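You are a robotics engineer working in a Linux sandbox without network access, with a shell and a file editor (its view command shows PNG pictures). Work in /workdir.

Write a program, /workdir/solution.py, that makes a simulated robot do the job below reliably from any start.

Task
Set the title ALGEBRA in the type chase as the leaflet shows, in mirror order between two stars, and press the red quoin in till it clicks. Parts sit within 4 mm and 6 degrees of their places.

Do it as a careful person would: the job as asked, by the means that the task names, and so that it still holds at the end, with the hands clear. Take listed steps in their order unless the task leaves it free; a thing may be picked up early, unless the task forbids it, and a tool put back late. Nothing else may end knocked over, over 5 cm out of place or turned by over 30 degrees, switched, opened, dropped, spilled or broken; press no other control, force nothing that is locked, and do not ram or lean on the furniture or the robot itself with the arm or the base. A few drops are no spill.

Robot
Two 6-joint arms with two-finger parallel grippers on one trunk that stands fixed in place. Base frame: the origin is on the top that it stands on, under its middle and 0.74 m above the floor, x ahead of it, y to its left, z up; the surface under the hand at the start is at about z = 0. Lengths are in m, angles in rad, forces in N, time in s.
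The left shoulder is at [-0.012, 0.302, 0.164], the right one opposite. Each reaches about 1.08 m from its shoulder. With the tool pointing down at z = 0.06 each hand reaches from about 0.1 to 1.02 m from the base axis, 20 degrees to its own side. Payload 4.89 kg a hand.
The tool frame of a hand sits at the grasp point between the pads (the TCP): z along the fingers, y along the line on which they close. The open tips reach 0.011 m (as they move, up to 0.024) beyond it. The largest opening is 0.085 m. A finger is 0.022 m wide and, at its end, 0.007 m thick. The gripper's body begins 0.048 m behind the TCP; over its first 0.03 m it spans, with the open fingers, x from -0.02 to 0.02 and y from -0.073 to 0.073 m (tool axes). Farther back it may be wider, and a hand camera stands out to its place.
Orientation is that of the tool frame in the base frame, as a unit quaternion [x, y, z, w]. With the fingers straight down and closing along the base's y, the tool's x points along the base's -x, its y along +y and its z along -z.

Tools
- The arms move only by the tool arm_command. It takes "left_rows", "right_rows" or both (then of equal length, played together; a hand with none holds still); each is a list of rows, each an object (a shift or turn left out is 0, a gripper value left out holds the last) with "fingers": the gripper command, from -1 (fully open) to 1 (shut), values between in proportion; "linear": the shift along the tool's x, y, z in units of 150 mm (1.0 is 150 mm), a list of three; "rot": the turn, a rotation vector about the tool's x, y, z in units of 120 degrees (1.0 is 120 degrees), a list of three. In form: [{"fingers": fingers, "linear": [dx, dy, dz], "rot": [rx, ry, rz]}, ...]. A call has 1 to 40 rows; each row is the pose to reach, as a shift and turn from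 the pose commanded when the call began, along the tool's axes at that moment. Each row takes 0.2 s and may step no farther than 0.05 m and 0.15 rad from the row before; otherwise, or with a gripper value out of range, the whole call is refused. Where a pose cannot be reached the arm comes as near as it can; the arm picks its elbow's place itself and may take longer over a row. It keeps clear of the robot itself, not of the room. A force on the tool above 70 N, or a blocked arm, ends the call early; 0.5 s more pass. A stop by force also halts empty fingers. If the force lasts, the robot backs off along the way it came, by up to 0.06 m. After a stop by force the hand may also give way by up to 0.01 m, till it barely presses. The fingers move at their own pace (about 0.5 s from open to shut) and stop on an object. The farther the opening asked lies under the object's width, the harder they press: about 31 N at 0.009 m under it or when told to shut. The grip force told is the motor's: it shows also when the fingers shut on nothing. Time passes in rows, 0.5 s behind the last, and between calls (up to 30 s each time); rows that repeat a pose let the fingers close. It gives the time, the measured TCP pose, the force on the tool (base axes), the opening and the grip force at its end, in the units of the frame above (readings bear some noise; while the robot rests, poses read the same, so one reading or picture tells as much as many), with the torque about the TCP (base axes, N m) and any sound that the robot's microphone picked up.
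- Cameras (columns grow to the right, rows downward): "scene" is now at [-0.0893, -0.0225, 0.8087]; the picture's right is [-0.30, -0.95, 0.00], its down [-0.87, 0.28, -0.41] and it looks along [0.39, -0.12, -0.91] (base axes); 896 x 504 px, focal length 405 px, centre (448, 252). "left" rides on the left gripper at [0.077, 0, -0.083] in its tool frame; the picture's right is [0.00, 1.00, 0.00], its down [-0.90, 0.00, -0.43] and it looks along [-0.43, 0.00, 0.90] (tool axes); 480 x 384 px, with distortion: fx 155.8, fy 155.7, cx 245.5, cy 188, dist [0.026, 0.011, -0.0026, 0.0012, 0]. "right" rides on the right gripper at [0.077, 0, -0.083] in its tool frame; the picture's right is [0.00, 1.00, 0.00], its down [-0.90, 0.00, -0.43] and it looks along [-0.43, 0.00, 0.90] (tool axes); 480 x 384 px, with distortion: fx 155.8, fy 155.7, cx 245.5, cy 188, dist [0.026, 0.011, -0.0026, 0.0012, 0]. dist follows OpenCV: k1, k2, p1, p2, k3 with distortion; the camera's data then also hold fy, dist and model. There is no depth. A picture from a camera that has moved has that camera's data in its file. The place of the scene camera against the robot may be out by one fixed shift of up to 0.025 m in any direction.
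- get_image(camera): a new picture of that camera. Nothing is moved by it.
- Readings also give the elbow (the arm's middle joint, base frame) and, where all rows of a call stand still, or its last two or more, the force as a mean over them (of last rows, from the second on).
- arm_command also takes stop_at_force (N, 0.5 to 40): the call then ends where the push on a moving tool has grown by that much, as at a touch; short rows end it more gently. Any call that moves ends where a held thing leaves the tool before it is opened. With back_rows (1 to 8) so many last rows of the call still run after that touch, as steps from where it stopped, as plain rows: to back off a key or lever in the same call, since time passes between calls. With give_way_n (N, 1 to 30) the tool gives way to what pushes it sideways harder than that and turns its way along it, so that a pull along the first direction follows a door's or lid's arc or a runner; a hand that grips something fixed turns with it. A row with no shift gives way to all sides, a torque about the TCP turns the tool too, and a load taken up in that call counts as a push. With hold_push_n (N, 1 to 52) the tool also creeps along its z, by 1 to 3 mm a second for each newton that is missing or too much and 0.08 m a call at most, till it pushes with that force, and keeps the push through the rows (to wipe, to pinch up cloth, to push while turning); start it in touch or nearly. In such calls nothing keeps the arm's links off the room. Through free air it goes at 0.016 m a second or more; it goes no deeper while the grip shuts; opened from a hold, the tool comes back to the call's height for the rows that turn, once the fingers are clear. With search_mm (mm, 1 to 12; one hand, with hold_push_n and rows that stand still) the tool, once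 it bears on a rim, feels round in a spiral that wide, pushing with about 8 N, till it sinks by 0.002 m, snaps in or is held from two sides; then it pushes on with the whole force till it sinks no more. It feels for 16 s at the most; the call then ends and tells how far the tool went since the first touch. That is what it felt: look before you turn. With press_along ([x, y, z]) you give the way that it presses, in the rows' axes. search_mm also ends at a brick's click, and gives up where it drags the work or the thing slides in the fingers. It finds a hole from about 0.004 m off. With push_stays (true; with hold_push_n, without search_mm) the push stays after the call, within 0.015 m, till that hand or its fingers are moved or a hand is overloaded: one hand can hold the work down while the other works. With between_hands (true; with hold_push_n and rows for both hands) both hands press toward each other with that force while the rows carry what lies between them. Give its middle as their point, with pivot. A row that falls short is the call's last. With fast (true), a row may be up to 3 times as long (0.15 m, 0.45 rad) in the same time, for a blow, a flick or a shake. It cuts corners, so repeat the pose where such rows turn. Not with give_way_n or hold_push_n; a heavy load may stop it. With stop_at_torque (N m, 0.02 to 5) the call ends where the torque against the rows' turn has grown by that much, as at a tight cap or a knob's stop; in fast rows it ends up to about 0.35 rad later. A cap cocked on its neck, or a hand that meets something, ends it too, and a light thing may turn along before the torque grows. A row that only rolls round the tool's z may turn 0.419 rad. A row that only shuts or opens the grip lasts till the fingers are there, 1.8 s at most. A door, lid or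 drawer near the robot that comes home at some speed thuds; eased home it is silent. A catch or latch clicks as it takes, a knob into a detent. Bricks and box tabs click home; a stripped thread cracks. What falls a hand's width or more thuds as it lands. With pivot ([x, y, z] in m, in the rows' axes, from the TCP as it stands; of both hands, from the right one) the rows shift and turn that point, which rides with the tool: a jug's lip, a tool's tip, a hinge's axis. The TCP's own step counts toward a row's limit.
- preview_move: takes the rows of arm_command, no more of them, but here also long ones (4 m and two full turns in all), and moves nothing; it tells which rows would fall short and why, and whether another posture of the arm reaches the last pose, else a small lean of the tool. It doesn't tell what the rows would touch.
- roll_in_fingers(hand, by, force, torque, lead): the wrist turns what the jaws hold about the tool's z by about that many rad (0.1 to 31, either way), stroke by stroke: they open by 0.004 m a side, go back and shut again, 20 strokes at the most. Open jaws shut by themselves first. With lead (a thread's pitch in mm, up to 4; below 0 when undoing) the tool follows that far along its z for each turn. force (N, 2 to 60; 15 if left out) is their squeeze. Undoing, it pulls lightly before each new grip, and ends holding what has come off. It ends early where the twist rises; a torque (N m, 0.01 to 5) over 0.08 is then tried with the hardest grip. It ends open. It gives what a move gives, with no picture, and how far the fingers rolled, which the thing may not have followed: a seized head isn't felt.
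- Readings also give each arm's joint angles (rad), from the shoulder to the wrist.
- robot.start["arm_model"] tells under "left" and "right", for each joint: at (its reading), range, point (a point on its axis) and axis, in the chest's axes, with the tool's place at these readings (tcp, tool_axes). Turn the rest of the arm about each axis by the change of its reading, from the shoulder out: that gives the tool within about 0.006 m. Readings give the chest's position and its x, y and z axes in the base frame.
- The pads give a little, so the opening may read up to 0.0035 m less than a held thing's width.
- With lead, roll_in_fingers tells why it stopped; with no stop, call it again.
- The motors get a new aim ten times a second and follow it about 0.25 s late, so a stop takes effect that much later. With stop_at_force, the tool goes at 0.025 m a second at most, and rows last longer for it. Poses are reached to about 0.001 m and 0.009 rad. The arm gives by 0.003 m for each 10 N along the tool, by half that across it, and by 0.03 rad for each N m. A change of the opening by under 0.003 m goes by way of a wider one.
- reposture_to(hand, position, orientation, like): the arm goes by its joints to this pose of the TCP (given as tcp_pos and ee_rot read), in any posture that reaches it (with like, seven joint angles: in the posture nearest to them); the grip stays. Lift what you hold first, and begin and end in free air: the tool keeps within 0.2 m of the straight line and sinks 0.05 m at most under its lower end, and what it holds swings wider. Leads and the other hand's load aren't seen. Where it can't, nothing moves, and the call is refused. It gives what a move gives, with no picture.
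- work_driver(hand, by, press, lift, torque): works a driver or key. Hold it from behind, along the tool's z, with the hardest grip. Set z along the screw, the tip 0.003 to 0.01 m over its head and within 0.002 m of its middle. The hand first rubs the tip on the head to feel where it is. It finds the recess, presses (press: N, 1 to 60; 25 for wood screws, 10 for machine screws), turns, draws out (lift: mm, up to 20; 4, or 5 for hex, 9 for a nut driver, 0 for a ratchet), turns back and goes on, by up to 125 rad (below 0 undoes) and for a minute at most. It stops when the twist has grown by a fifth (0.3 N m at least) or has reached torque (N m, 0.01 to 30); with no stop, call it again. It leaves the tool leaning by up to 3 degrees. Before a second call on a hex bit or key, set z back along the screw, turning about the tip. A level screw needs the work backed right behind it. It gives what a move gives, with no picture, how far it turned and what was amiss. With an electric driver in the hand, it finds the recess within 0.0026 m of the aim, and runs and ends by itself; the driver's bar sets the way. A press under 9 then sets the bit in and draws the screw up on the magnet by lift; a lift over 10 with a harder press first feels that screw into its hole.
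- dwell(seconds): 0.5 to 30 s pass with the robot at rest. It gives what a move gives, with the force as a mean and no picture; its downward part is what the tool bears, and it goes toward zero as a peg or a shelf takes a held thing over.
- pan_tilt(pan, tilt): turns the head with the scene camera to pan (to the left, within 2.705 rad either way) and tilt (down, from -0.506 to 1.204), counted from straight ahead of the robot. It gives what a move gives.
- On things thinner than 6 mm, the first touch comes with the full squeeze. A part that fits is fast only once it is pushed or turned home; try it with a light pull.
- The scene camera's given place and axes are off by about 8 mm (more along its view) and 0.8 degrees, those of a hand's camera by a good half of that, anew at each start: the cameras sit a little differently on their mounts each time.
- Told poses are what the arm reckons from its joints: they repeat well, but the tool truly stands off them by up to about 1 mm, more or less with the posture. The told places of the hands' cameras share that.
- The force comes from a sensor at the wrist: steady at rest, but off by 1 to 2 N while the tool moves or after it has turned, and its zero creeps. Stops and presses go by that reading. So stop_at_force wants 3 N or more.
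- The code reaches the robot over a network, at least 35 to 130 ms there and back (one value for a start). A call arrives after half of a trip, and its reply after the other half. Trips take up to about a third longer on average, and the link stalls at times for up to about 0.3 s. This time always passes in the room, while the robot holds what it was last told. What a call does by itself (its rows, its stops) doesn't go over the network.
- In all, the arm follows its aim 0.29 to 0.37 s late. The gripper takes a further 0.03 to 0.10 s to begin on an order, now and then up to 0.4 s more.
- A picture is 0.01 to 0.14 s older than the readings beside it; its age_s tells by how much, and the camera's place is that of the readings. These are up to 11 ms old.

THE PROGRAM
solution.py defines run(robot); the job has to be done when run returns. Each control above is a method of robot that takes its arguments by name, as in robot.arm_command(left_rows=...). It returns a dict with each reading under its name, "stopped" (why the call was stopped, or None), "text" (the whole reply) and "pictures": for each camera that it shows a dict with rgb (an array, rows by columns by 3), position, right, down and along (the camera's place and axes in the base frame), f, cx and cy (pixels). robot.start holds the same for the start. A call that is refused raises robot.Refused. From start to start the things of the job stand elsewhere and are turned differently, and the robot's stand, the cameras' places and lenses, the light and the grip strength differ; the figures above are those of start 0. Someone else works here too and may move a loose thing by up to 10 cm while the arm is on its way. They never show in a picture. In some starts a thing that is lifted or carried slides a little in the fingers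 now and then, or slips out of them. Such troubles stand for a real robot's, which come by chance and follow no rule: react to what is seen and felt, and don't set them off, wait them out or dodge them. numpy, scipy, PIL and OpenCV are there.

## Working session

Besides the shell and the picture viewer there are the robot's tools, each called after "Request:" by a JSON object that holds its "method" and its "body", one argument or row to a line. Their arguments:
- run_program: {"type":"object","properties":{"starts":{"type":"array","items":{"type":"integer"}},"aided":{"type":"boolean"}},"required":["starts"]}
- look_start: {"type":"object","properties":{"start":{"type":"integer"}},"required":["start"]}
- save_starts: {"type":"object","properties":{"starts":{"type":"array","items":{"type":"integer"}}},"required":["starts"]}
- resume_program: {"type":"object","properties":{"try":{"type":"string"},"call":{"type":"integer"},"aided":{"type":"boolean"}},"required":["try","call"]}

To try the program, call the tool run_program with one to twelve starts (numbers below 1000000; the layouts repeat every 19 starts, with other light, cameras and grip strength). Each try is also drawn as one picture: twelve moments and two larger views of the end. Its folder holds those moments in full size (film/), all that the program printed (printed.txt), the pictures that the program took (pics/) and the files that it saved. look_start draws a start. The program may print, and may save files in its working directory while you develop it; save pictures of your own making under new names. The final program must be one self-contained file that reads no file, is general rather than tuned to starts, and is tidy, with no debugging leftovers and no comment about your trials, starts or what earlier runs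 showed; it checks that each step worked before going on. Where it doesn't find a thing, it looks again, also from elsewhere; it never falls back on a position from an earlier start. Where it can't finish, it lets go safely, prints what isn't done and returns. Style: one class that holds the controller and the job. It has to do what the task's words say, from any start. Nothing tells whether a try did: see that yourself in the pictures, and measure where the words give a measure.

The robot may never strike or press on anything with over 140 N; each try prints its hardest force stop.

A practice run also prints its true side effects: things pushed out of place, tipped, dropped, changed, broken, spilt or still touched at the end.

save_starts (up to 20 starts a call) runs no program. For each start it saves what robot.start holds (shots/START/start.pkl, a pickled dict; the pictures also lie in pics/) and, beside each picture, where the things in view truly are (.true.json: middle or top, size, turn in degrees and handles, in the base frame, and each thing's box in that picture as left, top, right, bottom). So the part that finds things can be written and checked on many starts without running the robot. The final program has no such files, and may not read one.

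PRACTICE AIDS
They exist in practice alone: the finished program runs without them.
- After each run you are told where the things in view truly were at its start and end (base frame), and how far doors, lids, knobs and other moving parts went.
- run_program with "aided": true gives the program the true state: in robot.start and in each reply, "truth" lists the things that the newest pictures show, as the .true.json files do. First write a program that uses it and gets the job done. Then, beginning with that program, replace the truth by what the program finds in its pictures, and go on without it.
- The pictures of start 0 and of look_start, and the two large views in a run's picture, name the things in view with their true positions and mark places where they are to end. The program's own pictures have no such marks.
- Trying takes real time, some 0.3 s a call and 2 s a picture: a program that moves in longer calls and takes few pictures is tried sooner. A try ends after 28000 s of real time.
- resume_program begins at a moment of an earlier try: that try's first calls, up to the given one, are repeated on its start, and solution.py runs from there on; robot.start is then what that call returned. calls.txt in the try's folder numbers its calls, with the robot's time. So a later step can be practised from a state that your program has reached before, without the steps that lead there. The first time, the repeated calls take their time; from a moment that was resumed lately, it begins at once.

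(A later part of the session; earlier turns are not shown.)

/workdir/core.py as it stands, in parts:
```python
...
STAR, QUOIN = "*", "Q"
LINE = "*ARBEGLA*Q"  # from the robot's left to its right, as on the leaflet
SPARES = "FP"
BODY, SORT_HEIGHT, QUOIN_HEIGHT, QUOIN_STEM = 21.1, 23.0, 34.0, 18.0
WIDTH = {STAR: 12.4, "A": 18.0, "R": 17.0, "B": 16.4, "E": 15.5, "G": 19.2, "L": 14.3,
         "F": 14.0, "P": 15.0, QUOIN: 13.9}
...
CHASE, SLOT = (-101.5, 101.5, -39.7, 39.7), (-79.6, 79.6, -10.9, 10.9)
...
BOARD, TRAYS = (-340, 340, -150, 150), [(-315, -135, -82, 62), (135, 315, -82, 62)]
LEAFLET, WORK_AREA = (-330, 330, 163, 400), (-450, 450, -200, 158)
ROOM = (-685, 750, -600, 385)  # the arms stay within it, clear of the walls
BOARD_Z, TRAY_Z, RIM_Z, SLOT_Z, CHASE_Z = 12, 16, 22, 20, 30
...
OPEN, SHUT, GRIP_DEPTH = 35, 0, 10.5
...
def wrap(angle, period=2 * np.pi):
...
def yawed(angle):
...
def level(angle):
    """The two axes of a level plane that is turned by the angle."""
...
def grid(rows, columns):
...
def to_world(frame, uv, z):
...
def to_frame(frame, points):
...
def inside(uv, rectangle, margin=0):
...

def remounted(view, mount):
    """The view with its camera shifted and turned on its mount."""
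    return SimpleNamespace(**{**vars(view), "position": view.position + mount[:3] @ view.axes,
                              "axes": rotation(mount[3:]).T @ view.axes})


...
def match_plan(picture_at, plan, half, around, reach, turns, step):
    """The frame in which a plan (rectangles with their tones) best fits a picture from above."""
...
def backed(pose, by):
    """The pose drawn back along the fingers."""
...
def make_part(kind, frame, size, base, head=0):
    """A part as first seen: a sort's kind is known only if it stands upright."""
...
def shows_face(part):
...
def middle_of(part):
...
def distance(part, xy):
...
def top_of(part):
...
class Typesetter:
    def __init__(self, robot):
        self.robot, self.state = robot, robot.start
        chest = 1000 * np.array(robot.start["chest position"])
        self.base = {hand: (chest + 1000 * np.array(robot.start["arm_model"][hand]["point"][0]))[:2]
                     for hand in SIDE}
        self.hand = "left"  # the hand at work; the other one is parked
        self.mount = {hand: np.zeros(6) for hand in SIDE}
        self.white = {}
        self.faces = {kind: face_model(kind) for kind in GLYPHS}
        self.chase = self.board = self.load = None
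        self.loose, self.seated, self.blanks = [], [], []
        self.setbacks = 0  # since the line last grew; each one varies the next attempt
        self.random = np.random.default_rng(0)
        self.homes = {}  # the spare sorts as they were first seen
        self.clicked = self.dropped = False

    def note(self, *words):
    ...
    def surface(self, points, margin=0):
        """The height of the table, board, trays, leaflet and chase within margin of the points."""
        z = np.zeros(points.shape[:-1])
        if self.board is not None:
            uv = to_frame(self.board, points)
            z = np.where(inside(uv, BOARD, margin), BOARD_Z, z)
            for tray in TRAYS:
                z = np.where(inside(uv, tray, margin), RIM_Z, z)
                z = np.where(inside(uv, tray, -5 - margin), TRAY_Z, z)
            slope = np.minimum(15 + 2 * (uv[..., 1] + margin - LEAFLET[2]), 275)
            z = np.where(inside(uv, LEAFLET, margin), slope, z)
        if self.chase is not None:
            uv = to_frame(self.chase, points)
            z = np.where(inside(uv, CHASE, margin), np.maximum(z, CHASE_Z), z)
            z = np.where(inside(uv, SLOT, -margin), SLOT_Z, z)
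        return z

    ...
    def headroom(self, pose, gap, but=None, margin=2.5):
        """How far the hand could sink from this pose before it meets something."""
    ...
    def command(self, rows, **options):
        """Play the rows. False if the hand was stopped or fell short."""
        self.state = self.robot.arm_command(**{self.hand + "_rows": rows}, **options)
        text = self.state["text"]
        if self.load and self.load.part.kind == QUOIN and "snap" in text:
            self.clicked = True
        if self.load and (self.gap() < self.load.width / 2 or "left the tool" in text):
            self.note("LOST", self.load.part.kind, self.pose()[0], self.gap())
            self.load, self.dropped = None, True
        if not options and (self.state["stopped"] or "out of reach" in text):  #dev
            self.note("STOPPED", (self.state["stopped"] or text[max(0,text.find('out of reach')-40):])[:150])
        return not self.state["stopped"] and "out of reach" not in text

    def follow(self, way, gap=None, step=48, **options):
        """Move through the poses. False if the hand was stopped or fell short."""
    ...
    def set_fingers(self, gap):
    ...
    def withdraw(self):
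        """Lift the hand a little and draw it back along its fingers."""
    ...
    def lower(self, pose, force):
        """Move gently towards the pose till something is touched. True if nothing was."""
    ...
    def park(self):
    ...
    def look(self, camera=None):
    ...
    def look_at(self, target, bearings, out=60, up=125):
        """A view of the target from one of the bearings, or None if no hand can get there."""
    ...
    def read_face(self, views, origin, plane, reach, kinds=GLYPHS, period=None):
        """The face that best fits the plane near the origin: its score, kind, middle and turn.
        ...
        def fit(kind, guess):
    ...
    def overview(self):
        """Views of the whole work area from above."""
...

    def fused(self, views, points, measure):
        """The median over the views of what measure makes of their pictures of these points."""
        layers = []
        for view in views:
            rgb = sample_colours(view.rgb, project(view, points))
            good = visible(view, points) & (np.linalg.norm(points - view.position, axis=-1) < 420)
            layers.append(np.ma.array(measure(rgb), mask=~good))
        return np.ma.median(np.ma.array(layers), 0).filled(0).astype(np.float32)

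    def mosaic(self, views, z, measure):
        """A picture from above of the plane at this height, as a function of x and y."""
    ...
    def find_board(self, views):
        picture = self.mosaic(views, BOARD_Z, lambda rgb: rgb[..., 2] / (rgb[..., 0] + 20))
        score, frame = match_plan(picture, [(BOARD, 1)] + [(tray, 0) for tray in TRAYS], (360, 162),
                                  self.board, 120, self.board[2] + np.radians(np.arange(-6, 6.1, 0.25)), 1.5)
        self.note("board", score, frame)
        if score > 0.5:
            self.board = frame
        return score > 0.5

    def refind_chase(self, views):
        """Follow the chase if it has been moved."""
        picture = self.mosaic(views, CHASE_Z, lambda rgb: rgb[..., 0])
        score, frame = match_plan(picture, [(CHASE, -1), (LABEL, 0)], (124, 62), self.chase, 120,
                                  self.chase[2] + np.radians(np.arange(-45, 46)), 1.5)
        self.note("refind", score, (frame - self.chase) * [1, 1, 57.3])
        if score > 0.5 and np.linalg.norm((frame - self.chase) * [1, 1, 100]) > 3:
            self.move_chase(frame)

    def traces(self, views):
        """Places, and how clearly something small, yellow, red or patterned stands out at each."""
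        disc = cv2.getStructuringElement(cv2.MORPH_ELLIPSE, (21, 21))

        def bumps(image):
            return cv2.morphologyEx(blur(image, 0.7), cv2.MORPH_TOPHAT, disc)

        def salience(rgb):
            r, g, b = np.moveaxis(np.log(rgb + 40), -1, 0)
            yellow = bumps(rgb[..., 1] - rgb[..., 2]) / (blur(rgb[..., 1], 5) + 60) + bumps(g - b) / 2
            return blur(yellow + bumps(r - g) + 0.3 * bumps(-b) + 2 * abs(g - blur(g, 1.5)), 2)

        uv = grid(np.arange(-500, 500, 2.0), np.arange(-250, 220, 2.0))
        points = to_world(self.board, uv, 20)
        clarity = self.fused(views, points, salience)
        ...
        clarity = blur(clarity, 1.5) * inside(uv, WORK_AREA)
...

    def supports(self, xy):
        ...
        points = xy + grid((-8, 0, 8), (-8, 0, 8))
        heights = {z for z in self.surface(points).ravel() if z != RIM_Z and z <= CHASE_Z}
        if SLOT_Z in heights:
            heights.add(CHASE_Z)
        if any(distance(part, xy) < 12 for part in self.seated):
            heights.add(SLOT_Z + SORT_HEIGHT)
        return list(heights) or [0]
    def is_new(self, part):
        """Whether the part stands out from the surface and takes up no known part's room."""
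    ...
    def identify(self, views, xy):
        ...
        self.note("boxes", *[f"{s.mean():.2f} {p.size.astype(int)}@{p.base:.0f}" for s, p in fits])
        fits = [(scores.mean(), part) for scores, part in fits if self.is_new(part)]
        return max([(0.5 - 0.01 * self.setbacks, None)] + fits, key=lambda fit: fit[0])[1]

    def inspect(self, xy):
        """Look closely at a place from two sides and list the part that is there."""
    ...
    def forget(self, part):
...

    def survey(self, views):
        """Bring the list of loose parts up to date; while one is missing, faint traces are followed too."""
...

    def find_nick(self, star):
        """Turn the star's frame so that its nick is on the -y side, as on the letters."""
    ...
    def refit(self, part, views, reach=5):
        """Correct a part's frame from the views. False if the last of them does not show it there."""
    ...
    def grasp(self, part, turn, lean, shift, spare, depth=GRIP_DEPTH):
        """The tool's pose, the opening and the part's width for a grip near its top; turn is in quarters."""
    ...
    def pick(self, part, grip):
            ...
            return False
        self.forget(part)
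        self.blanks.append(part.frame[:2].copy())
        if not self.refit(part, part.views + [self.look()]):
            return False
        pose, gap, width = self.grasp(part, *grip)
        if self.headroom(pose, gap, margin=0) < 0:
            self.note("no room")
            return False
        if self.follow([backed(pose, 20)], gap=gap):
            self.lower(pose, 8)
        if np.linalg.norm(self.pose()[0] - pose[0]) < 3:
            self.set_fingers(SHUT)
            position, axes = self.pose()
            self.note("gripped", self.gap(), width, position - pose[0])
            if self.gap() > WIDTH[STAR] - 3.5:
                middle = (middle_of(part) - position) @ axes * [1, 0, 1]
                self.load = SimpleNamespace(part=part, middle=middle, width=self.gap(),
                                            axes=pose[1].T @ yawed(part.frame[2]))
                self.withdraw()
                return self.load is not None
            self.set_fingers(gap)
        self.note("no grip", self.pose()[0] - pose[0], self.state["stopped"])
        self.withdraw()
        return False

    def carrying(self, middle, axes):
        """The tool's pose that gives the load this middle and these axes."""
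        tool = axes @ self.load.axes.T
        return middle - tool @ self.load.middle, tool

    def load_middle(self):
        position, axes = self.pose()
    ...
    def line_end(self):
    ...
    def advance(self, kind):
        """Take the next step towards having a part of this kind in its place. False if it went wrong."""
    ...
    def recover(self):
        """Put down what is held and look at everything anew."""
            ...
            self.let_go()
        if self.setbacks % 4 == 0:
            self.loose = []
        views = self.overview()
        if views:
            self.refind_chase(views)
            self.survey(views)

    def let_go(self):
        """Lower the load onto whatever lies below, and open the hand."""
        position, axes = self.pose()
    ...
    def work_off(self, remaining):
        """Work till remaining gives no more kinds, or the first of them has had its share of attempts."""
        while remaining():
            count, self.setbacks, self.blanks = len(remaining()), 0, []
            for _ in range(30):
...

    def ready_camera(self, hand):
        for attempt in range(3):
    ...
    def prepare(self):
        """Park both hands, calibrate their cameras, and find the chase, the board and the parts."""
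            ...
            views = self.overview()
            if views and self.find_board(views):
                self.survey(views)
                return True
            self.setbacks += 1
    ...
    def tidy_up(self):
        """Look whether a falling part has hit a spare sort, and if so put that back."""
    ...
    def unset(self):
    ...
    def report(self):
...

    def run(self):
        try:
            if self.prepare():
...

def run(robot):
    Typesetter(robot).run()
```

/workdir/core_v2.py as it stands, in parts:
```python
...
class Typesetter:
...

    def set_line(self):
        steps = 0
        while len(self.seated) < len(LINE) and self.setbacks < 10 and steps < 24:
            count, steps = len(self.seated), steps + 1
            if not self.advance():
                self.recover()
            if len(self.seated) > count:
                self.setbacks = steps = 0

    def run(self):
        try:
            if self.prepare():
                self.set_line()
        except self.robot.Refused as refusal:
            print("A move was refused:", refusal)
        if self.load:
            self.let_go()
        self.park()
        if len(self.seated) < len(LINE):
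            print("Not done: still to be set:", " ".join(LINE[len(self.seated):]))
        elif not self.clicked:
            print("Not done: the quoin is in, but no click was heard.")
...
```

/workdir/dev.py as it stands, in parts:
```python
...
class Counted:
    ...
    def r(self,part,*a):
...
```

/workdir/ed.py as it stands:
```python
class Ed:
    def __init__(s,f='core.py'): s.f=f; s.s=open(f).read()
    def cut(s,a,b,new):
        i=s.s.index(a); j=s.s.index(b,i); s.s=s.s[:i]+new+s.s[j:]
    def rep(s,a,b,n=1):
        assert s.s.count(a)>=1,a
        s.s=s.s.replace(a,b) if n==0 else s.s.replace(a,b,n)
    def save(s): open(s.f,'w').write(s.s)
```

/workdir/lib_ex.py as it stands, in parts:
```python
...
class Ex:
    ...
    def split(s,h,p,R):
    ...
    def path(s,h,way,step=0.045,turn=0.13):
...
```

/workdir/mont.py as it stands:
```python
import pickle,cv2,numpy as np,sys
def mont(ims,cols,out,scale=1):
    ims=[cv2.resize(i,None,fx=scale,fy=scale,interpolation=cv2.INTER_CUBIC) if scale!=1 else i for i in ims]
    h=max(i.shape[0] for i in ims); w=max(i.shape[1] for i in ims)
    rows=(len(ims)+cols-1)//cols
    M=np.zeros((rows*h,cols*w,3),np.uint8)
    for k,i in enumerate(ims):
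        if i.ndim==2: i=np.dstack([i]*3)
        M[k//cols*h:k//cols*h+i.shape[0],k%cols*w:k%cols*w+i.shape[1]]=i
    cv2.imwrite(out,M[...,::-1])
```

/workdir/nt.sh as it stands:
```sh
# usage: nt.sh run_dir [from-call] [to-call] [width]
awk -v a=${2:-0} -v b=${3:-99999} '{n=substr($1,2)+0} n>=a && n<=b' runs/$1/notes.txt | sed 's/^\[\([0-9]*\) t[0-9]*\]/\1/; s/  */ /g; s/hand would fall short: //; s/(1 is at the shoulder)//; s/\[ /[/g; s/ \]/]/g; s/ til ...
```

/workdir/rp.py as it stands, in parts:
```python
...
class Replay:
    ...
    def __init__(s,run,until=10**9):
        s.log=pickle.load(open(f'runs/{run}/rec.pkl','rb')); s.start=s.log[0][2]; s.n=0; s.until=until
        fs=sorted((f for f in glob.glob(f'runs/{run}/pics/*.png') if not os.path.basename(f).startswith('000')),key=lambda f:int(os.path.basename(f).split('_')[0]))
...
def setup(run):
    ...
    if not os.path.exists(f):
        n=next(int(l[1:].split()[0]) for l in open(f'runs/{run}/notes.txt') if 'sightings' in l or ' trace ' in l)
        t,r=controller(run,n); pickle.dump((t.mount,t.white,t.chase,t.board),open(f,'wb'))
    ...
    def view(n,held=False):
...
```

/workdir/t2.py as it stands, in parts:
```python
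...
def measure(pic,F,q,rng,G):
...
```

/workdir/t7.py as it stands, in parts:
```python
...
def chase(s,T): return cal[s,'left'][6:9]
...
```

View /workdir/v/a.png

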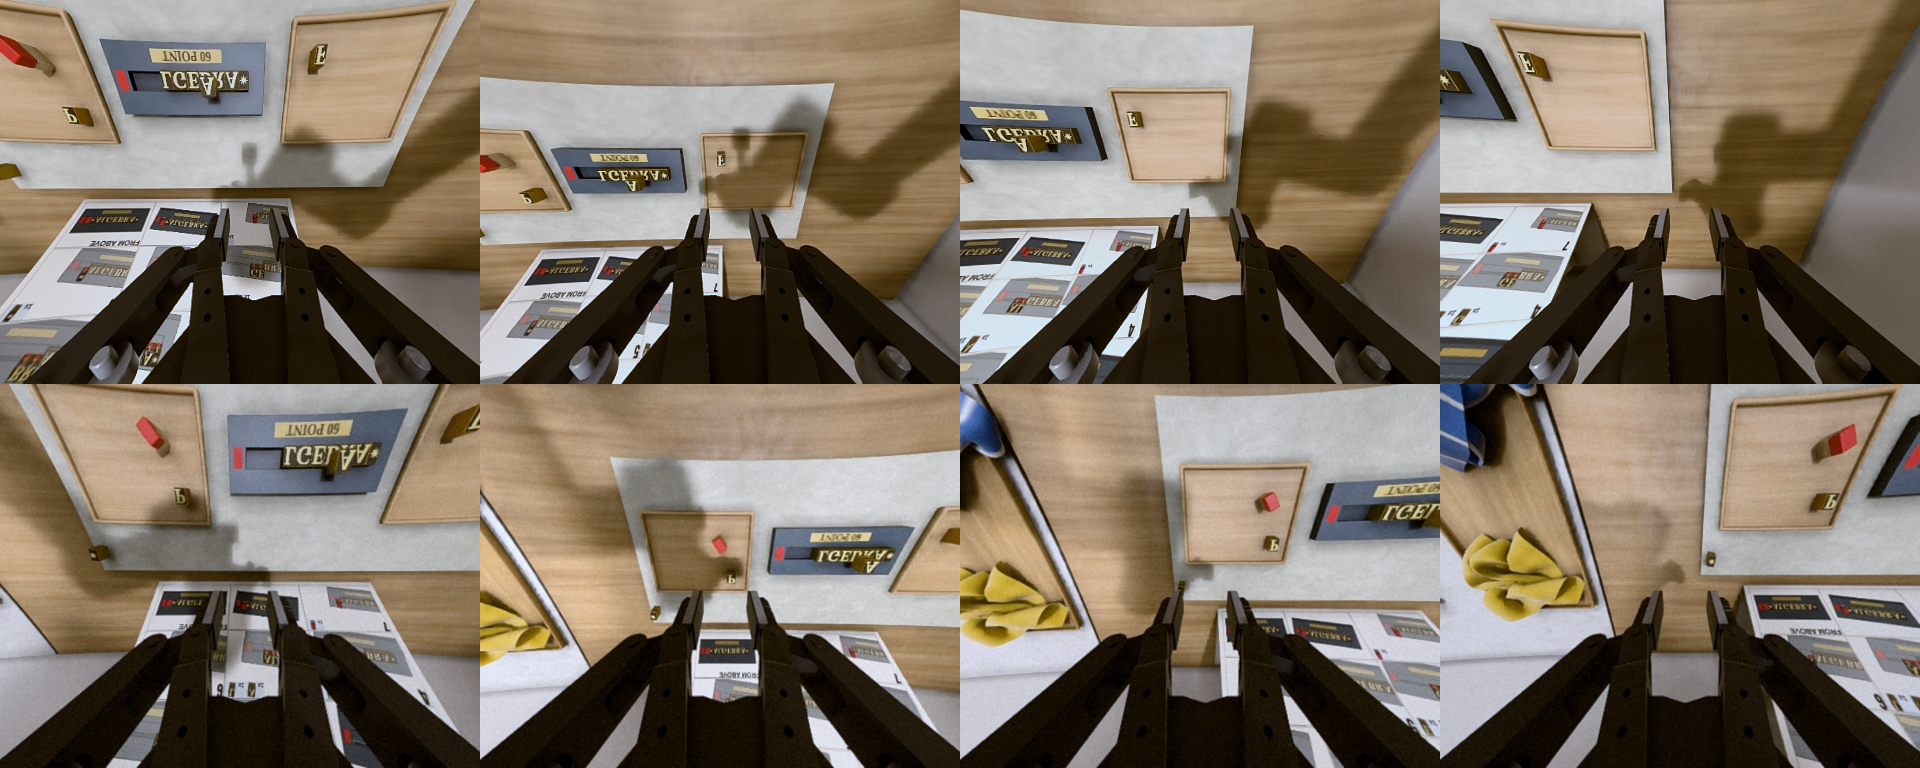

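View /workdir/v/b.png

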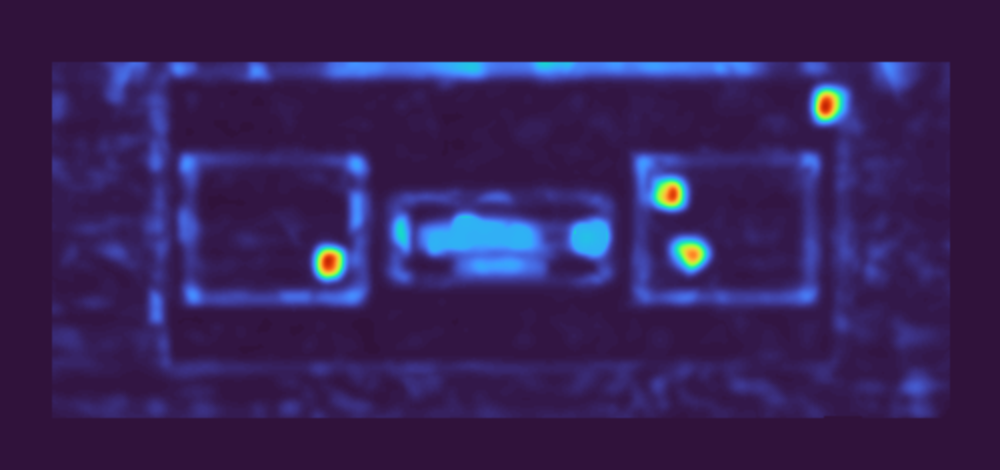

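```bash
cd /workdir; sh nt.sh 017_start16 541 740 170 | grep -v " side "; python t40.py 017_start16 567 '*ARBEGLA'
```

```text
541 DROP * row [333.12 32.38 72.36] [-10.1 -2.99]
542 SETBACK 1
567 refind 0.87 [1.5 1.5 0.]
567 trace [513.79 -18.86] 0.31
573 face [513.79 -18.86] * 0.51 [498.65 -4.55 39.93] 272.32
573 boxes 0.36 [34 21 13]@0 0.35 [13 21 34]@15 0.34 [13 21 34]@21 0.33 [13 21 34]@21 0.33 [13 21 34]@21 0.41 [23 21 16]@4 0.36 [23 21 13]@12 0.36 [23 17 21]@17 0.36 [23 1
573 trace [511.28 -358.88] 0.26
579 face [511.28 -358.88] L 0.23 [507.59 -351.58 23.] 85.58
579 boxes 0.09 [34 21 13]@0 0.11 [23 21 16]@0
579 trace [511.49 51.13] 0.25
586 face [511.49 51.13] L 0.59 [514.15 63.74 35.] -3.94
586 boxes 0.28 [34 21 13]@2 0.23 [13 21 34]@12 0.43 [23 17 21]@0 0.38 [23 21 19]@12
586 trace [345.18 122.4] 0.25
592 face [345.18 122.4] L 0.35 [356. 130.88 35.] 86.33
592 boxes 0.22 [34 21 13]@15 0.19 [13 21 34]@35 0.20 [23 13 21]@14 0.26 [23 21 13]@31
592 trace [337.93 -51.63] 0.25
599 face [337.93 -51.63] P 0.41 [338.6 -55.18 53.] 180.94
599 boxes 0.65 [34 21 13]@20 0.44 [34 21 13]@30 0.40 [23 21 13]@20 0.41 [23 17 21]@30
599 trace [335.76 -11.64] 0.24
605 face [335.76 -11.64] A 0.95 [337.47 -21.17 43.] 270.29
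605 boxes 0.40 [13 21 34]@43 0.32 [13 21 34]@20 0.33 [13 21 34]@32 0.55 [21 17 23]@44 0.75 [23 21 13]@25 0.59 [23 21 13]@30 | None true L off [3.1 1.8 -23.6] yaw -179
606 PICK right None [333.95 -5.84 1.56] (0.0, 0.0, 0.0, 7.0, 10.5)
608 refit None [0.33 0.71 0.42] [0.19 0.06 3.86] | true L off [2.9 1.8 -23.6] yaw 177
611 gripped 0.00 17.00 [-0.04 -0.22 0.]
612 no grip [-0.04 -0.22 0.] None
613 SETBACK 2
638 refind 0.85 [3. 0.01 0.]
638 trace [338.07 -83.63] 0.30
645 face [338.07 -83.63] L 0.62 [345.33 -94.18 53.] 267.21
645 boxes 0.81 [34 21 13]@13 0.59 [34 21 13]@30 0.37 [23 13 21]@17 0.25 [23 13 21]@32 | Q true A off [-7.8 47.8 -5.1] yaw 84
646 PICK right Q [344.77 -68.83 3.24] (3.0, 0.0, 0.0, 7.0, 10.5)
648 refit Q [0.48 0.59 0.56] [0.5 1.67 11.28] | true A off [-8.3 46.2 -5.1] yaw 73
651 gripped 0.00 34.00 [-0.27 0.36 0.38]
652 no grip [-0.27 0.36 0.38] None
653 SETBACK 3
678 refind 0.88 [1.5 1.5 0.]
678 trace [476.11 366.97] 0.29
684 face [476.11 366.97] L 0.47 [481.84 369.26 23.] 268.49
684 boxes 0.22 [13 21 34]@0 0.22 [13 21 34]@12 0.43 [23 21 13]@0 0.36 [23 13 21]@12
684 trace [339.33 86.38] 0.23
690 face [339.33 86.38] A 0.91 [336.44 79.65 43.] 269.82
690 boxes 0.31 [13 21 34]@43 0.34 [13 21 34]@20 0.41 [34 21 13]@30 0.56 [21 17 23]@45 0.69 [23 21 19]@20 0.64 [23 21 13]@30 | None true A off [1.4 0. -24.4] yaw 179
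691 PICK left None [335.62 79.97 1.59] (1.0, 0.0, 0.0, 7.0, 10.5)
694 refit None [0.67 0.45 0.11] [-0.03 -0.01 -0.03] | true A off [1.4 0. -24.4] yaw 179
694 SETBACK 4
720 refind 0.88 [1.5 1.5 0.]
720 trace [312.86 194.26] 0.84
727 face [312.86 194.26] F 0.87 [312.14 192.57 39.] 269.33 | F true F off [0.9 0.4 0.5] yaw 1
727 trace [382.36 -149.44] 0.81
734 face [382.36 -149.44] P 0.93 [381.84 -147.15 39.] 267.93 | P true P off [-0.8 0.1 0.5] yaw 0
734 trace [308.46 -171.76] 0.72
740 face [308.46 -171.76] L 0.23 [307.03 -170.07 39.] 181.68
740 boxes 1.13 [13 21 34]@16 0.29 [21 13 23]@21 | Q true Q off [-1. 0.4 -0.] yaw -1
740 trace [339.58 30.38] 0.23
star ornament [-73.  -1.] 32 -90.0 0
brass a letter [44. -1.] 32 -90.0 0
brass r letter [-40.  -1.] 32 -90.0 0
brass b letter [-23.  -1.] 32 -90.0 0
brass e letter [-7. -1.] 32 -90.0 0
brass g letter [11. -1.] 32 -90.0 0
brass l letter [27. -1.] 32 -90.0 0
quoin [192. -30.] 33 0.0 0
brass f letter [-170.  -24.] 28 -90.0 0
brass p letter [170.  43.] 28 -92.0 0
```

```bash
cd /workdir; sh nt.sh 017_start15 330 630 170 | grep -v " side " | grep -v " face "
```

```text
332 refit R [0.97 0.81 0.86 1.06] [-0.11 -0.64 -3.42] | true R off [-0.6 -0.8 0.5] yaw 9 tilt 90
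333 PICK right R [456.58 -307.18 4.66] (2.0, -0.6, 2.5, 7.0)
335 refit R [0.83 0.83 1.08 1.03] [-0.06 -0.28 -0.28] | true R off [-0.5 -0.5 0.5] yaw 9 tilt 90
338 gripped 21.10 21.10 [0.43 -0.22 0.48]
340 put down [456. -266.5 12.]
342 LOST R [454.8 -292.2 92.7] 0.00
342 STOPPED stopped in row 3 (right hand): the held thing left the tool; the commanded pose is now the measured one
342 SETBACK 2
367 refind 0.86 [1.5 0.02 1.]
367 trace [334. -132.5] 0.33
374 boxes 0.86 [34 21 13]@13 0.63 [34 21 13]@31 0.47 [23 13 21]@12 0.27 [23 21 13]@30 | Q true P off [37.2 -78.6 -9.5] yaw 81
375 PICK right Q [343.76 -118.38 3.26] (3.0, 0.0, 0.0, 7.0, 10.5)
377 refit Q [0.58 0.67 0.38] [0.22 0.13 0.35] | true P off [37. -78.7 -9.5] yaw 81
380 gripped 0.00 34.00 [0.22 0.25 0.]
381 no grip [0.22 0.25 -0.1] None
382 SETBACK 3
407 refind 0.88 [1.5 -0.01 0.]
407 trace [338. 33.5] 0.27
413 boxes 0.25 [13 21 34]@44 0.36 [34 21 13]@22 0.37 [34 21 13]@30 0.46 [23 21 13]@43 0.69 [23 21 19]@20 0.62 [23 21 13]@30
413 trace [342. 73.5] 0.25
419 boxes 0.29 [34 21 13]@12 0.35 [34 21 13]@30 0.23 [23 21 13]@12 0.27 [23 21 13]@31
419 trace [332. -100.5] 0.20
426 boxes 0.71 [34 21 13]@20 0.47 [34 21 13]@30 0.34 [23 21 13]@20 0.28 [23 21 13]@30
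426 trace [378. 67.5] 0.20
433 boxes 0.28 [34 21 13]@14 0.22 [13 21 34]@30 0.36 [23 21 19]@12 0.29 [23 21 19]@30
433 trace [412. -168.5] 0.19
440 boxes 0.14 [13 21 34]@20 0.18 [13 21 34]@12 0.30 [23 21 13]@16 0.33 [23 21 13]@12
440 trace [376. -120.5] 0.19
446 boxes 0.28 [34 21 13]@12 0.30 [13 21 34]@30 0.31 [23 21 19]@12 0.29 [23 21 19]@30
446 trace [336. -132.5] 0.18
452 boxes 0.66 [34 21 13]@17 0.52 [34 21 13]@30 0.34 [23 13 21]@12 0.28 [23 17 21]@30 | Q true P off [43.6 -67.2 -9.] yaw 179
453 PICK right Q [337.38 -129.77 1.55] (1.0, 0.0, 0.0, 7.0, 10.5)
456 refit Q [0.43 0.61 0.46] [0.1 0.07 0.65] | true P off [43.5 -67.3 -9.] yaw 178
459 gripped 0.00 34.00 [-0.98 -0.09 -0.45]
460 no grip [-0.98 -0.09 -0.45] None
461 SETBACK 4
487 refind 0.89 [1.51 1.49 0.]
487 trace [462. -128.5] 1.08
494 trace [472. 135.5] 1.00
501 trace [456. -0.5] 0.98
507 trace [450. 235.5] 0.98
513 trace [380. -198.5] 0.82
520 trace [316. 143.5] 0.80
527 trace [380. -262.5] 0.78
534 trace [332. 257.5] 0.68
541 boxes 0.29 [34 21 13]@18 0.68 [23 21 13]@17 | None true B off [0.7 0.6 0.4] yaw -9 tilt 90
541 trace [316. -254.5] 0.65
548 boxes 1.14 [13 21 34]@16 0.39 [21 17 23]@20 | Q true Q off [0.3 -0.1 -0.] yaw 1
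548 trace [512. -70.5] 0.30
554 boxes 0.28 [13 21 34]@1 0.27 [13 21 34]@19 0.24 [13 21 34]@18 0.30 [21 17 23]@3 0.35 [23 13 21]@17 0.32 [23 17 21]@12
554 trace [510. 3.5] 0.30
560 boxes 0.23 [13 21 34]@0 0.26 [13 21 34]@17 0.25 [21 17 23]@0 0.26 [23 21 13]@12
560 trace [510. -414.5] 0.21
567 boxes 0.16 [13 21 34]@0 0.22 [23 21 19]@0
567 trace [408. 117.5] 0.21
574 boxes 0.23 [13 21 34]@16 0.26 [23 17 21]@17
574 trace [510. 35.5] 0.21
580 boxes 0.17 [34 21 13]@1 0.19 [13 21 34]@12 0.33 [23 21 19]@2 0.37 [23 13 21]@13
580 trace [510. 295.5] 0.20
586 boxes 0.21 [34 21 13]@2 0.23 [21 13 34]@19 0.29 [23 21 13]@0 0.23 [23 13 21]@12
586 trace [312. -8.5] 0.20
592 boxes 0.25 [13 21 34]@30 0.39 [23 17 21]@34
592 trace [512. 187.5] 0.19
599 boxes 0.23 [34 21 13]@0 0.21 [34 21 13]@17 0.23 [34 21 13]@12 0.37 [23 21 19]@1 0.36 [23 21 13]@17 0.39 [23 21 13]@12
599 trace [338. 71.5] 0.19
606 boxes 0.26 [34 21 13]@21 0.29 [34 21 13]@30 0.25 [23 21 16]@13 0.22 [23 21 19]@31
606 trace [512. -104.5] 0.18
613 boxes 0.27 [13 21 34]@1 0.22 [13 21 34]@18 0.25 [34 13 21]@14 0.30 [23 21 19]@8 0.30 [23 21 16]@17 0.35 [23 17 21]@12
613 trace [310. -40.5] 0.18
619 boxes 0.25 [13 21 34]@30 0.48 [23 13 21]@38 | None true A off [24.3 74.2 -16.7] yaw 179
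620 PICK right None [312.67 -43.25 1.59] (2.0, 0.0, 0.0, 7.0, 10.5)
622 refit None [0.17 0.49 0.88] [-2.19 -0.4 -2.51] | true A off [26.5 74.6 -16.7] yaw -179
625 gripped 0.00 13.00 [0.21 -0.16 0.13]
626 no grip [0.21 -0.16 0.03] None
627 SETBACK 5
```

```bash
cd /workdir; cat > t41.py <<'E'
from rp import *
import core,sys
from core import *
ims=[]
for d in sorted(glob.glob('runs/01[2-7]_*')):
    run=d[5:]
    if not os.path.exists(d+'/rec.pkl'): continue
    try: t,r,view=setup(run)
    except Exception as e: print(run,'x',repr(e)[:60]); continue
    n=next(int(l[1:].split()[0]) for l in open(f'runs/{run}/notes.txt') if ' board ' in l)
    vs=[view(k) for k in [k for k in sorted(r.files) if k<=n][-8:]]
    L=[x for l in r.log for x in (l[2].get('truth') or []) if 'leaflet' in x['name']]
    pic=t.mosaic(vs,0,lambda rgb: rgb[...,2]/(rgb[...,0]+20))
    strip=(-210,210,0,16)
    around=np.r_[to_world(t.board,(0,182),0)[:2],t.board[2]]
    uv=grid(np.arange(-420,420,2.),np.arange(120,260,2.))
    ims.append(np.clip(pic(to_world(t.board,uv,0)[...,:2]).T[::-1]*255,0,255).astype(np.uint8))
    s,f=match_plan(pic,[(strip,1)],(250,15),around,100,t.board[2]+np.radians(np.arange(-6,6.1,0.5)),2)
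    out=f'{run} {s:.2f} {to_frame(t.board,f)} {np.degrees(f[2]-t.board[2]):.1f}'
    if L:
        x=L[0]; c=np.array(x['centre'])*1000; out+=f" true in found frame {to_frame(f,c)} yaw {wrap(x['yaw']-np.degrees(f[2]),90):.1f} {x['size'] if 'size' in x else x.keys()}"
    print(out)
ims+=[ims[0]*0]*(-len(ims)%3)
cv2.imwrite('v/a.png',np.vstack([np.hstack(ims[i:i+3]) for i in range(0,len(ims),3)]))
E
python t41.py
```

```text
013_start2 0.65 [-51.84 200.45] -0.5 true in found frame [ 4.02 93.59] yaw 0.5 [0.42, 0.193, 0.265]
013_start3 0.95 [ 58. 176.] 0.0 true in found frame [-0.5 94.5] yaw 0.0 [0.42, 0.193, 0.265]
013_start4 0.93 [ 18.24 187.21] -2.5 true in found frame [ 3.36 93.37] yaw -0.8 [0.42, 0.193, 0.265]
015_start10 0.76 [ -7.93 177.86] 1.0 true in found frame [-5.69 91.85] yaw -0.2 [0.42, 0.193, 0.265]
015_start2 0.65 [-51.84 200.45] -0.5 true in found frame [ 4.02 93.59] yaw 0.5 [0.42, 0.193, 0.265]
015_start4 0.94 [ 16.16 185.3 ] -2.5 true in found frame [ 2.75 93.91] yaw -0.5 [0.42, 0.193, 0.265]
015_start5 0.94 [ 41.92 177.27] -1.0 true in found frame [-1.73 95.97] yaw 0.2 [0.42, 0.193, 0.265]
016_start11 0.93 [-35.92 186.63] -1.0 true in found frame [-1.47 92.95] yaw -0.2 [0.42, 0.193, 0.265]
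016_start2 0.69 [-50. 200.] 0.0 true in found frame [ 3. 94.] yaw 0.0 [0.42, 0.193, 0.265]
016_start6 0.92 [ 66.2  192.85] -1.0 true in found frame [-0.58 93.  ] yaw 0.2 [0.42, 0.193, 0.265]
016_start8 0.94 [ 39.98 179.65] -0.5 true in found frame [ 2.17 94.82] yaw 0.2 [0.42, 0.193, 0.265]
017_start15 0.94 [-14.15 187.63] 1.5 true in found frame [ 1.12 94.37] yaw 0.5 [0.42, 0.193, 0.265]
017_start16 0.93 [-44.18 177.54] -2.0 true in found frame [-1.46 94.04] yaw -0.2 [0.42, 0.193, 0.265]
017_start8 0.94 [ 42. 178.] 0.0 true in found frame [-0.5 96.5] yaw 0.0 [0.42, 0.193, 0.265]
```

View /workdir/v/a.png

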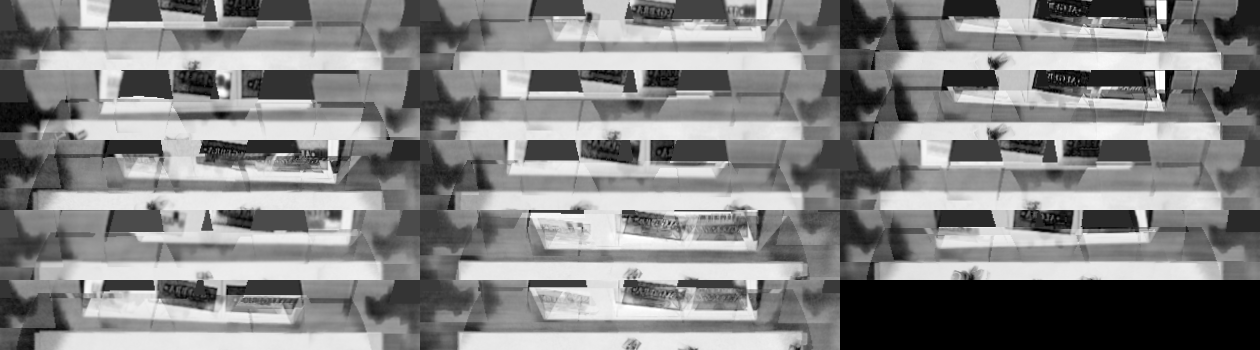

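```bash
cd /workdir; cat t36.py; cat mkds.py; grep -h -A1 " boxes " runs/01[67]_*/notes.txt | grep -v "^--" | awk '/boxes/{l=$0; getline n; if (n ~ /true/) {print l " || " n} else {print l}}' | python3 -c "
import sys,re
real=[];fake=[]
for l in sys.stdin:
    if 'boxes' not in l: continue
    s=[(float(a),int(b)) for a,b in re.findall(r'(\d\.\d\d) \[[ \d]+\]@(\d+)',l)]
    m=re.search(r'off \[(.*?)\]',l)
    if not s: continue
    if m and max(abs(float(x)) for x in m.group(1).split())<7: real.append(max(s))
    else: fake.append(max(s))
print(sorted(real)); print(sorted(fake)[::-1][:70])
"
```

```text
from rp import *
import core,sys,time
from core import *
from multiprocessing import Pool
D=pickle.load(open('box.pkl','rb'))
t,r,view=setup('015_start4')
def one(i):
    d=D[i]; t.board,t.chase=d['board'],d['chase']
    for v in d['views']: v.rgb=v.rgb.astype(np.float32)
    f=[fit_box(d['views'],d['xy'],sh,z,re) for sh,re in ((QUOIN_SHAPES,14),(FALLEN_SHAPES,10)) for z in t.supports(d['xy'])]
    f=[(s.mean(),s.min(),p) for s,p in f if t.is_new(p)]
    return [max([x for x in f if x[2].kind==k]+[(0,0,None)],key=lambda x:x[0]) for k in (QUOIN,None)]
with Pool(2) as pool: R=pool.map(one,range(len(D)))
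neg=[];E=[];Q=[]
for i,(d,(q,b)) in enumerate(zip(D,R)):
    T=d['T']
    if not T: neg.append((max(q[0],b[0]),i,q[0]>b[0],*d['xy'])); continue
    s,m,p=q if T['name'][0]=='q' else b; o=(b if T['name'][0]=='q' else q)[0]
    e=[i,s,m,o,distance(p,np.array(T['centre'][:2])*1000),top_of(p)[2]-1000*T['foot_top_z'][1],p.base-1000*T['foot_top_z'][0],T['tilt']]
    if T['name'][0]=='q':
        if T['tilt']>5 or not p.upright: print(np.array(e),p.size,p.head)
        else: Q.append(e+[wrap(np.degrees(p.frame[2])-T['yaw'],180)])
    else: E.append(e)
print(np.array(sorted(neg)[-5:]))
for X in (np.array(E)[np.array(E)[:,7]>80],np.array(Q)): print(len(X),'min',X.min(0)[1:],'\n  med',np.median(X,0)[1:],'\n  max',X.max(0)[1:])
print(np.array(E)[(np.array(E)[:,7]<80)|(np.array(E)[:,3]>0.45)])
from rp import *
import core,re,sys
runs=sys.argv[1:]
D=pickle.load(open('box.pkl','rb')) if os.path.exists('box.pkl') else []
D=[d for d in D if d['run'] not in runs]
for run in runs:
    t,r,view=setup(run)
    L=open(f'runs/{run}/notes.txt').read().split('\n'); seen=[]
    for a,b in zip(L,L[1:]):
        if ' face ' in a and ' boxes ' in b:
            n=int(a[1:].split()[0]); xy=np.array(list(map(float,re.findall(r'-?\d+\.\d*',a.split('face')[1])[:2])))
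            ks=[k for k in sorted(r.files) if k<=n][-2:]
            ks=[k for k in ks if n-k<9 and r.log[k-2][0]=='preview_move' or r.log[k-3][0]=='preview_move']
            vs=[view(k) for k in ks]
            vs=[v for v in vs if np.linalg.norm(v.position[:2]-xy)<100]
            if len(vs)<2: continue
            T=[x for v in vs for x in v.truth if np.linalg.norm(np.array(x['centre'][:2])*1000-xy)<22]
            T=min(T,key=lambda x:np.linalg.norm(np.array(x['centre'][:2])*1000-xy)) if T else None
            key=np.array(T['centre'][:2])*1000 if T else xy
            if sum(np.linalg.norm(key-s)<5 for s in seen)>=(3 if T else 1): continue
            seen.append(key)
            for v in vs: v.rgb=v.rgb.astype(np.float16); v.truth=None
            D.append(dict(run=run,n=n,xy=xy,views=vs,T=T,board=t.board,chase=t.chase))
pickle.dump(D,open('box.pkl','wb'))
from collections import Counter
print(Counter((None if d['T'] is None else (d['T']['name'][0],round(d['T']['tilt']/15)*15)) for d in D))
[(0.64, 15), (0.68, 17), (0.68, 17), (0.72, 1), (0.76, 0), (0.76, 16), (0.76, 17), (0.78, 12), (0.81, 12), (0.81, 12), (0.82, 12), (0.82, 12), (0.83, 12), (0.88, 0), (0.88, 16), (0.92, 12), (0.98, 1), (0.98, 12), (0.98, 12), (0.99, 12), (0.99, 44), (1.05, 12), (1.08, 16), (1.09, 12), (1.1, 12), (1.1, 12), (1.1, 16), (1.1, 16), (1.12, 12), (1.12, 16), (1.13, 12), (1.13, 16), (1.13, 16), (1.14, 16), (1.14, 16), (1.15, 16)]
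[(0.88, 20), (0.87, 18), (0.86, 13), (0.84, 20), (0.81, 13), (0.77, 20), (0.75, 25), (0.71, 20), (0.7, 23), (0.69, 20), (0.69, 20), (0.66, 17), (0.65, 20), (0.65, 20), (0.65, 16), (0.63, 22), (0.61, 20), (0.49, 30), (0.49, 30), (0.49, 22), (0.48, 38), (0.47, 0), (0.47, 0), (0.46, 31), (0.44, 35), (0.44, 0), (0.43, 25), (0.43, 0), (0.43, 0), (0.41, 30), (0.41, 4), (0.41, 0), (0.4, 12), (0.39, 34), (0.39, 12), (0.38, 17), (0.38, 13), (0.37, 13), (0.37, 12), (0.37, 0), (0.36, 13), (0.36, 12), (0.35, 30), (0.35, 17), (0.35, 12), (0.35, 12), (0.35, 12), (0.35, 12), (0.35, 0), (0.34, 12), (0.33, 12), (0.33, 12), (0.33, 12), (0.32, 17), (0.32, 17), (0.32, 12), (0.32, 1), (0.31, 12), (0.31, 12), (0.3, 19), (0.3, 13), (0.3, 12), (0.3, 0), (0.29, 33), (0.29, 30), (0.29, 17), (0.29, 16), (0.29, 12), (0.29, 0), (0.28, 16)]
```

```bash
cd /workdir; cp core.py core_v3.py; cat > p1.py <<'E'
from ed import Ed
e=Ed()
e.rep('''LEAFLET, WORK_AREA = (-330, 330, 163, 400), (-450, 450, -200, 158)
''','''LEAFLET, LEAFLET_ZONE = (-218, 218, -5, 200), (-330, 330, 163, 400)  # in its own and the board's frame
LEAFLET_SLOPE, LEAFLET_Z = 2, 275
WORK_AREA = (-480, 480, -230, 250)
''')
e.rep('''        self.chase = self.board = self.load = None
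        self.loose, self.seated, self.blanks = [], [], []
''','''        self.chase = self.board = self.leaflet = self.load = None
        self.loose, self.seated = [], []
        self.blanks = []  # places that were searched in vain
        self.last_held = np.zeros(2)  # where a part was last reached for or held
''')
e.rep('''            slope = np.minimum(15 + 2 * (uv[..., 1] + margin - LEAFLET[2]), 275)
            z = np.where(inside(uv, LEAFLET, margin), slope, z)
''','''            frame, outline = self.leaflet or (self.board, LEAFLET_ZONE)
            uv = to_frame(frame, points)
            slope = np.minimum(5 + LEAFLET_SLOPE * (uv[..., 1] + margin - outline[2]), LEAFLET_Z)
            z = np.where(inside(uv, outline, margin), np.maximum(z, slope), z)
''')
e.rep('''            self.load, self.dropped = None, True
''','''            self.last_held, self.load, self.dropped = self.load_middle()[:2], None, True
''')
e.rep('''    def fused(self, views, points, measure):''','''    def behind_leaflet(self, view, points):
        """Which points the leaflet hides from the view."""
        if self.leaflet is None:
            return np.zeros(points.shape[:-1], bool)
        frame, outline = self.leaflet
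        eye, uv = to_frame(frame, view.position), to_frame(frame, points)
        over, under = view.position[2] - LEAFLET_SLOPE * eye[1], LEAFLET_SLOPE * uv[..., 1]
        crossing = eye[0] + (uv[..., 0] - eye[0]) * over / np.maximum(over + under, 1)
        return (uv[..., 1] > outline[2]) & (abs(crossing) < outline[1] + 10)

    def fused(self, views, points, measure):''')
e.rep('''            layers.append(np.ma.array(measure(rgb), mask=~good))''','''            layers.append(np.ma.array(measure(rgb), mask=~good | self.behind_leaflet(view, points)))''')
e.rep('''        picture = self.mosaic(views, BOARD_Z, lambda rgb: rgb[..., 2] / (rgb[..., 0] + 20))
''','''        picture = self.mosaic(views, BOARD_Z, paleness)
''')
e.rep('''def remounted(view, mount):''','''def paleness(rgb):
    return rgb[..., 2] / (rgb[..., 0] + 20)


def remounted(view, mount):''')
e.rep('''    def refind_chase(self, views):''','''    def find_leaflet(self, views):
        """Find the leaflet's foot; till then the hands keep out of the whole zone where it may stand."""
        score, frame = match_plan(self.mosaic(views, 0, paleness), [((-210, 210, 0, 16), 1)], (250, 15),
                                  to_world(self.board, (0, 185), 0), 100,
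                                  self.board[2] + np.radians(np.arange(-6, 6.1, 0.5)), 2)
        self.note("leaflet", score, to_frame(self.board, frame))
        if score > 0.6 and inside(to_frame(self.board, frame), LEAFLET_ZONE):
            self.leaflet = (frame, LEAFLET)

    def refind_chase(self, views):''')
e.rep('''        uv = grid(np.arange(-500, 500, 2.0), np.arange(-250, 220, 2.0))
''','''        uv = grid(np.arange(-520, 520, 2.0), np.arange(-270, 290, 2.0))
''')
e.rep('''        heights = {z for z in self.surface(points).ravel() if z != RIM_Z and z <= CHASE_Z}
        if SLOT_Z in heights:
            heights.add(CHASE_Z)
        if any(distance(part, xy) < 12 for part in self.seated):
''','''        heights = set(self.surface(points).ravel()) & {0, BOARD_Z, TRAY_Z, SLOT_Z, CHASE_Z}
        if SLOT_Z in heights:
            heights.add(CHASE_Z)
        if any(distance(part, xy) < 26 for part in self.seated):
''')
e.rep('''        fits = [(scores.mean(), part) for scores, part in fits if self.is_new(part)]
        return max([(0.5 - 0.01 * self.setbacks, None)] + fits, key=lambda fit: fit[0])[1]
''','''        # The chase's label, its red mark and the line look somewhat like parts, so more is asked there.
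        fits = [(scores.mean() - 0.14 * inside(to_frame(self.chase, part.frame), CHASE), part)
                for scores, part in fits if self.is_new(part)]
        return max([(0.56 - 0.012 * self.setbacks, None)] + fits, key=lambda fit: fit[0])[1]
''')
e.cut('''    def survey(self, views):''','''    def find_nick(self, star):''','''    def covered_places(self):
        """The places of the seated sorts whose faces can't be read from above."""
        middle = to_world(self.chase, ((SLOT[0] + self.line_end()) / 2, 0), SLOT_Z + SORT_HEIGHT)
        view = self.seated and self.look_at(middle, self.chase[2] + np.array([-0.5, 0.5]) * np.pi, 30)
        if not view:
            return []
        self.note("line", [round(self.read_face([view], top_of(part), level(part.frame[2]), 3, part.kind, 2 * np.pi).score, 2) for part in self.seated if shows_face(part)])
        return [part.frame[:2] for part in self.seated if shows_face(part) and self.read_face(
            [view], top_of(part), level(part.frame[2]), 3, part.kind, 2 * np.pi).score < 0.6]

    def survey(self, views, afresh=False):
        """Bring the list of loose parts up to date; while one is missing, faint traces are followed too."""
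        places, clarity = self.traces(views)

        def nearness(xy, reach):
            return np.exp(-(np.linalg.norm(places - xy, axis=-1) / reach) ** 4)

        def complete():
            return not afresh and len(self.loose + self.seated) >= len(LINE + SPARES)

        self.loose = [part for part in self.loose
                      if not afresh and (clarity * nearness(part.frame[:2], 12)).max() > 0.2]
        for xy in self.blanks:
            clarity *= 1 - 0.4 * nearness(xy, 24)
        for part in self.loose:
            clarity *= 1 - nearness(part.frame[:2], 24)
        misses, line_seen = 0, False
        while misses < 4 + 2 * self.setbacks and not (clarity.max() < 0.5 and complete()):
            xy = places.reshape(-1, 2)[(clarity * (1 + 0.6 * nearness(self.last_held, 120))).argmax()]
            if clarity.max() < 0.5 and not line_seen:
                xy, line_seen = np.mean(self.covered_places() or [xy], 0), True
            self.note("trace", xy, clarity.max())
            part = self.inspect(xy)
            clarity *= 1 - nearness(part.frame[:2] if part else xy, 24)
            if not part:
                self.blanks.append(xy)
                misses += 1

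''')
e.cut('''        self.forget(part)
        self.blanks.append''','''    def carrying(self''','''        self.forget(part)
        self.last_held = part.frame[:2].copy()
        if not self.refit(part, part.views + [self.look()]) or not self.take(part, grip):
            self.blanks.append(part.frame[:2])
            return False
        self.withdraw()
        return self.load is not None

    def take(self, part, grip):
        """Close the hand on the part. If that fails, the hand is drawn back."""
        pose, gap, width = self.grasp(part, *grip)
        if self.headroom(pose, gap, margin=0) < 0:
            self.note("no room")
            return False
        if self.follow([backed(pose, 20)], gap=gap):
            self.lower(pose, 8)
        if np.linalg.norm(self.pose()[0] - pose[0]) < 3:
            self.set_fingers(SHUT)
            position, axes = self.pose()
            self.note("gripped", self.gap(), width, position - pose[0])
            if self.gap() > WIDTH[STAR] - 3.5:
                middle = (middle_of(part) - position) @ axes * [1, 0, 1]
                self.load = SimpleNamespace(part=part, middle=middle, width=self.gap(),
                                            axes=pose[1].T @ yawed(part.frame[2]))
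                return True
            self.set_fingers(gap)
        self.note("no grip", self.pose()[0] - pose[0], self.state["stopped"])
        self.withdraw()
        return False

''')
e.rep('''        if self.setbacks % 4 == 0:
            self.loose = []
        views = self.overview()
        if views:
            self.refind_chase(views)
            self.survey(views)
''','''        views = self.overview()
        if views:
            self.refind_chase(views)
            if self.leaflet is None:
                self.find_leaflet(views)
            self.survey(views, afresh=self.setbacks % 4 == 0)
''')
e.cut('''        while remaining():
''','''    def ready_camera''','''        count, steps = np.inf, 0
        while remaining():
            if len(remaining()) < count:
                count, steps, self.setbacks, self.blanks = len(remaining()), 0, 0, []
            steps += 1
            if steps > 30 or self.setbacks >= 10:
                return
            if not self.advance(remaining()[0]):
                self.recover()

''')
e.rep('''            if views and self.find_board(views):
''','''            if views and self.find_board(views):
                self.find_leaflet(views)
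''')
e.cut('''    def run(self):
        try:''','''def run(robot):''','''    def set_line(self):
        if self.prepare():
            self.work_off(self.unset)
        if not self.unset():
            self.tidy_up()

    def stand_clear(self):
        if self.load:
            self.let_go()
        self.park()

    def run(self):
        for step in (self.set_line, self.stand_clear):
            try:
                step()
            except self.robot.Refused as refusal:
                print("A move was refused:", refusal)
        self.report()


''')
e.save()
E
python p1.py; cat > t42.py <<'E'
from rp import *
import core,sys
from core import *
ims=[]
for run,n,seated in (('017_start15',367,'*A'),('017_start15',407,'*A'),('017_start15',487,'*A'),('016_start2',None,''),('017_start8',532,'*ARBEGL'),('016_start6',405,'*ARBEG')):
    t,r,view=setup(run)
    n0=next(int(l[1:].split()[0]) for l in open(f'runs/{run}/notes.txt') if ' board ' in l)
    t.find_leaflet([view(k) for k in [k for k in sorted(r.files) if k<=n0][-8:]])
    vs=[view(k) for k in [k for k in sorted(r.files) if k<=(n or n0)][-8:]]
    t.seated=[make_part(k,(0,0,0),(WIDTH[k],BODY,23),20) for k in seated]
    P,C=t.traces(vs)
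    ims.append(cv2.applyColorMap(np.clip(C.T[::-1]*255,0,255).astype(np.uint8),cv2.COLORMAP_TURBO))
cv2.imwrite('v/a.png',np.vstack([np.hstack(ims[:3]),np.hstack(ims[3:])]))
E
python t42.py
```

```text
(no output)
```

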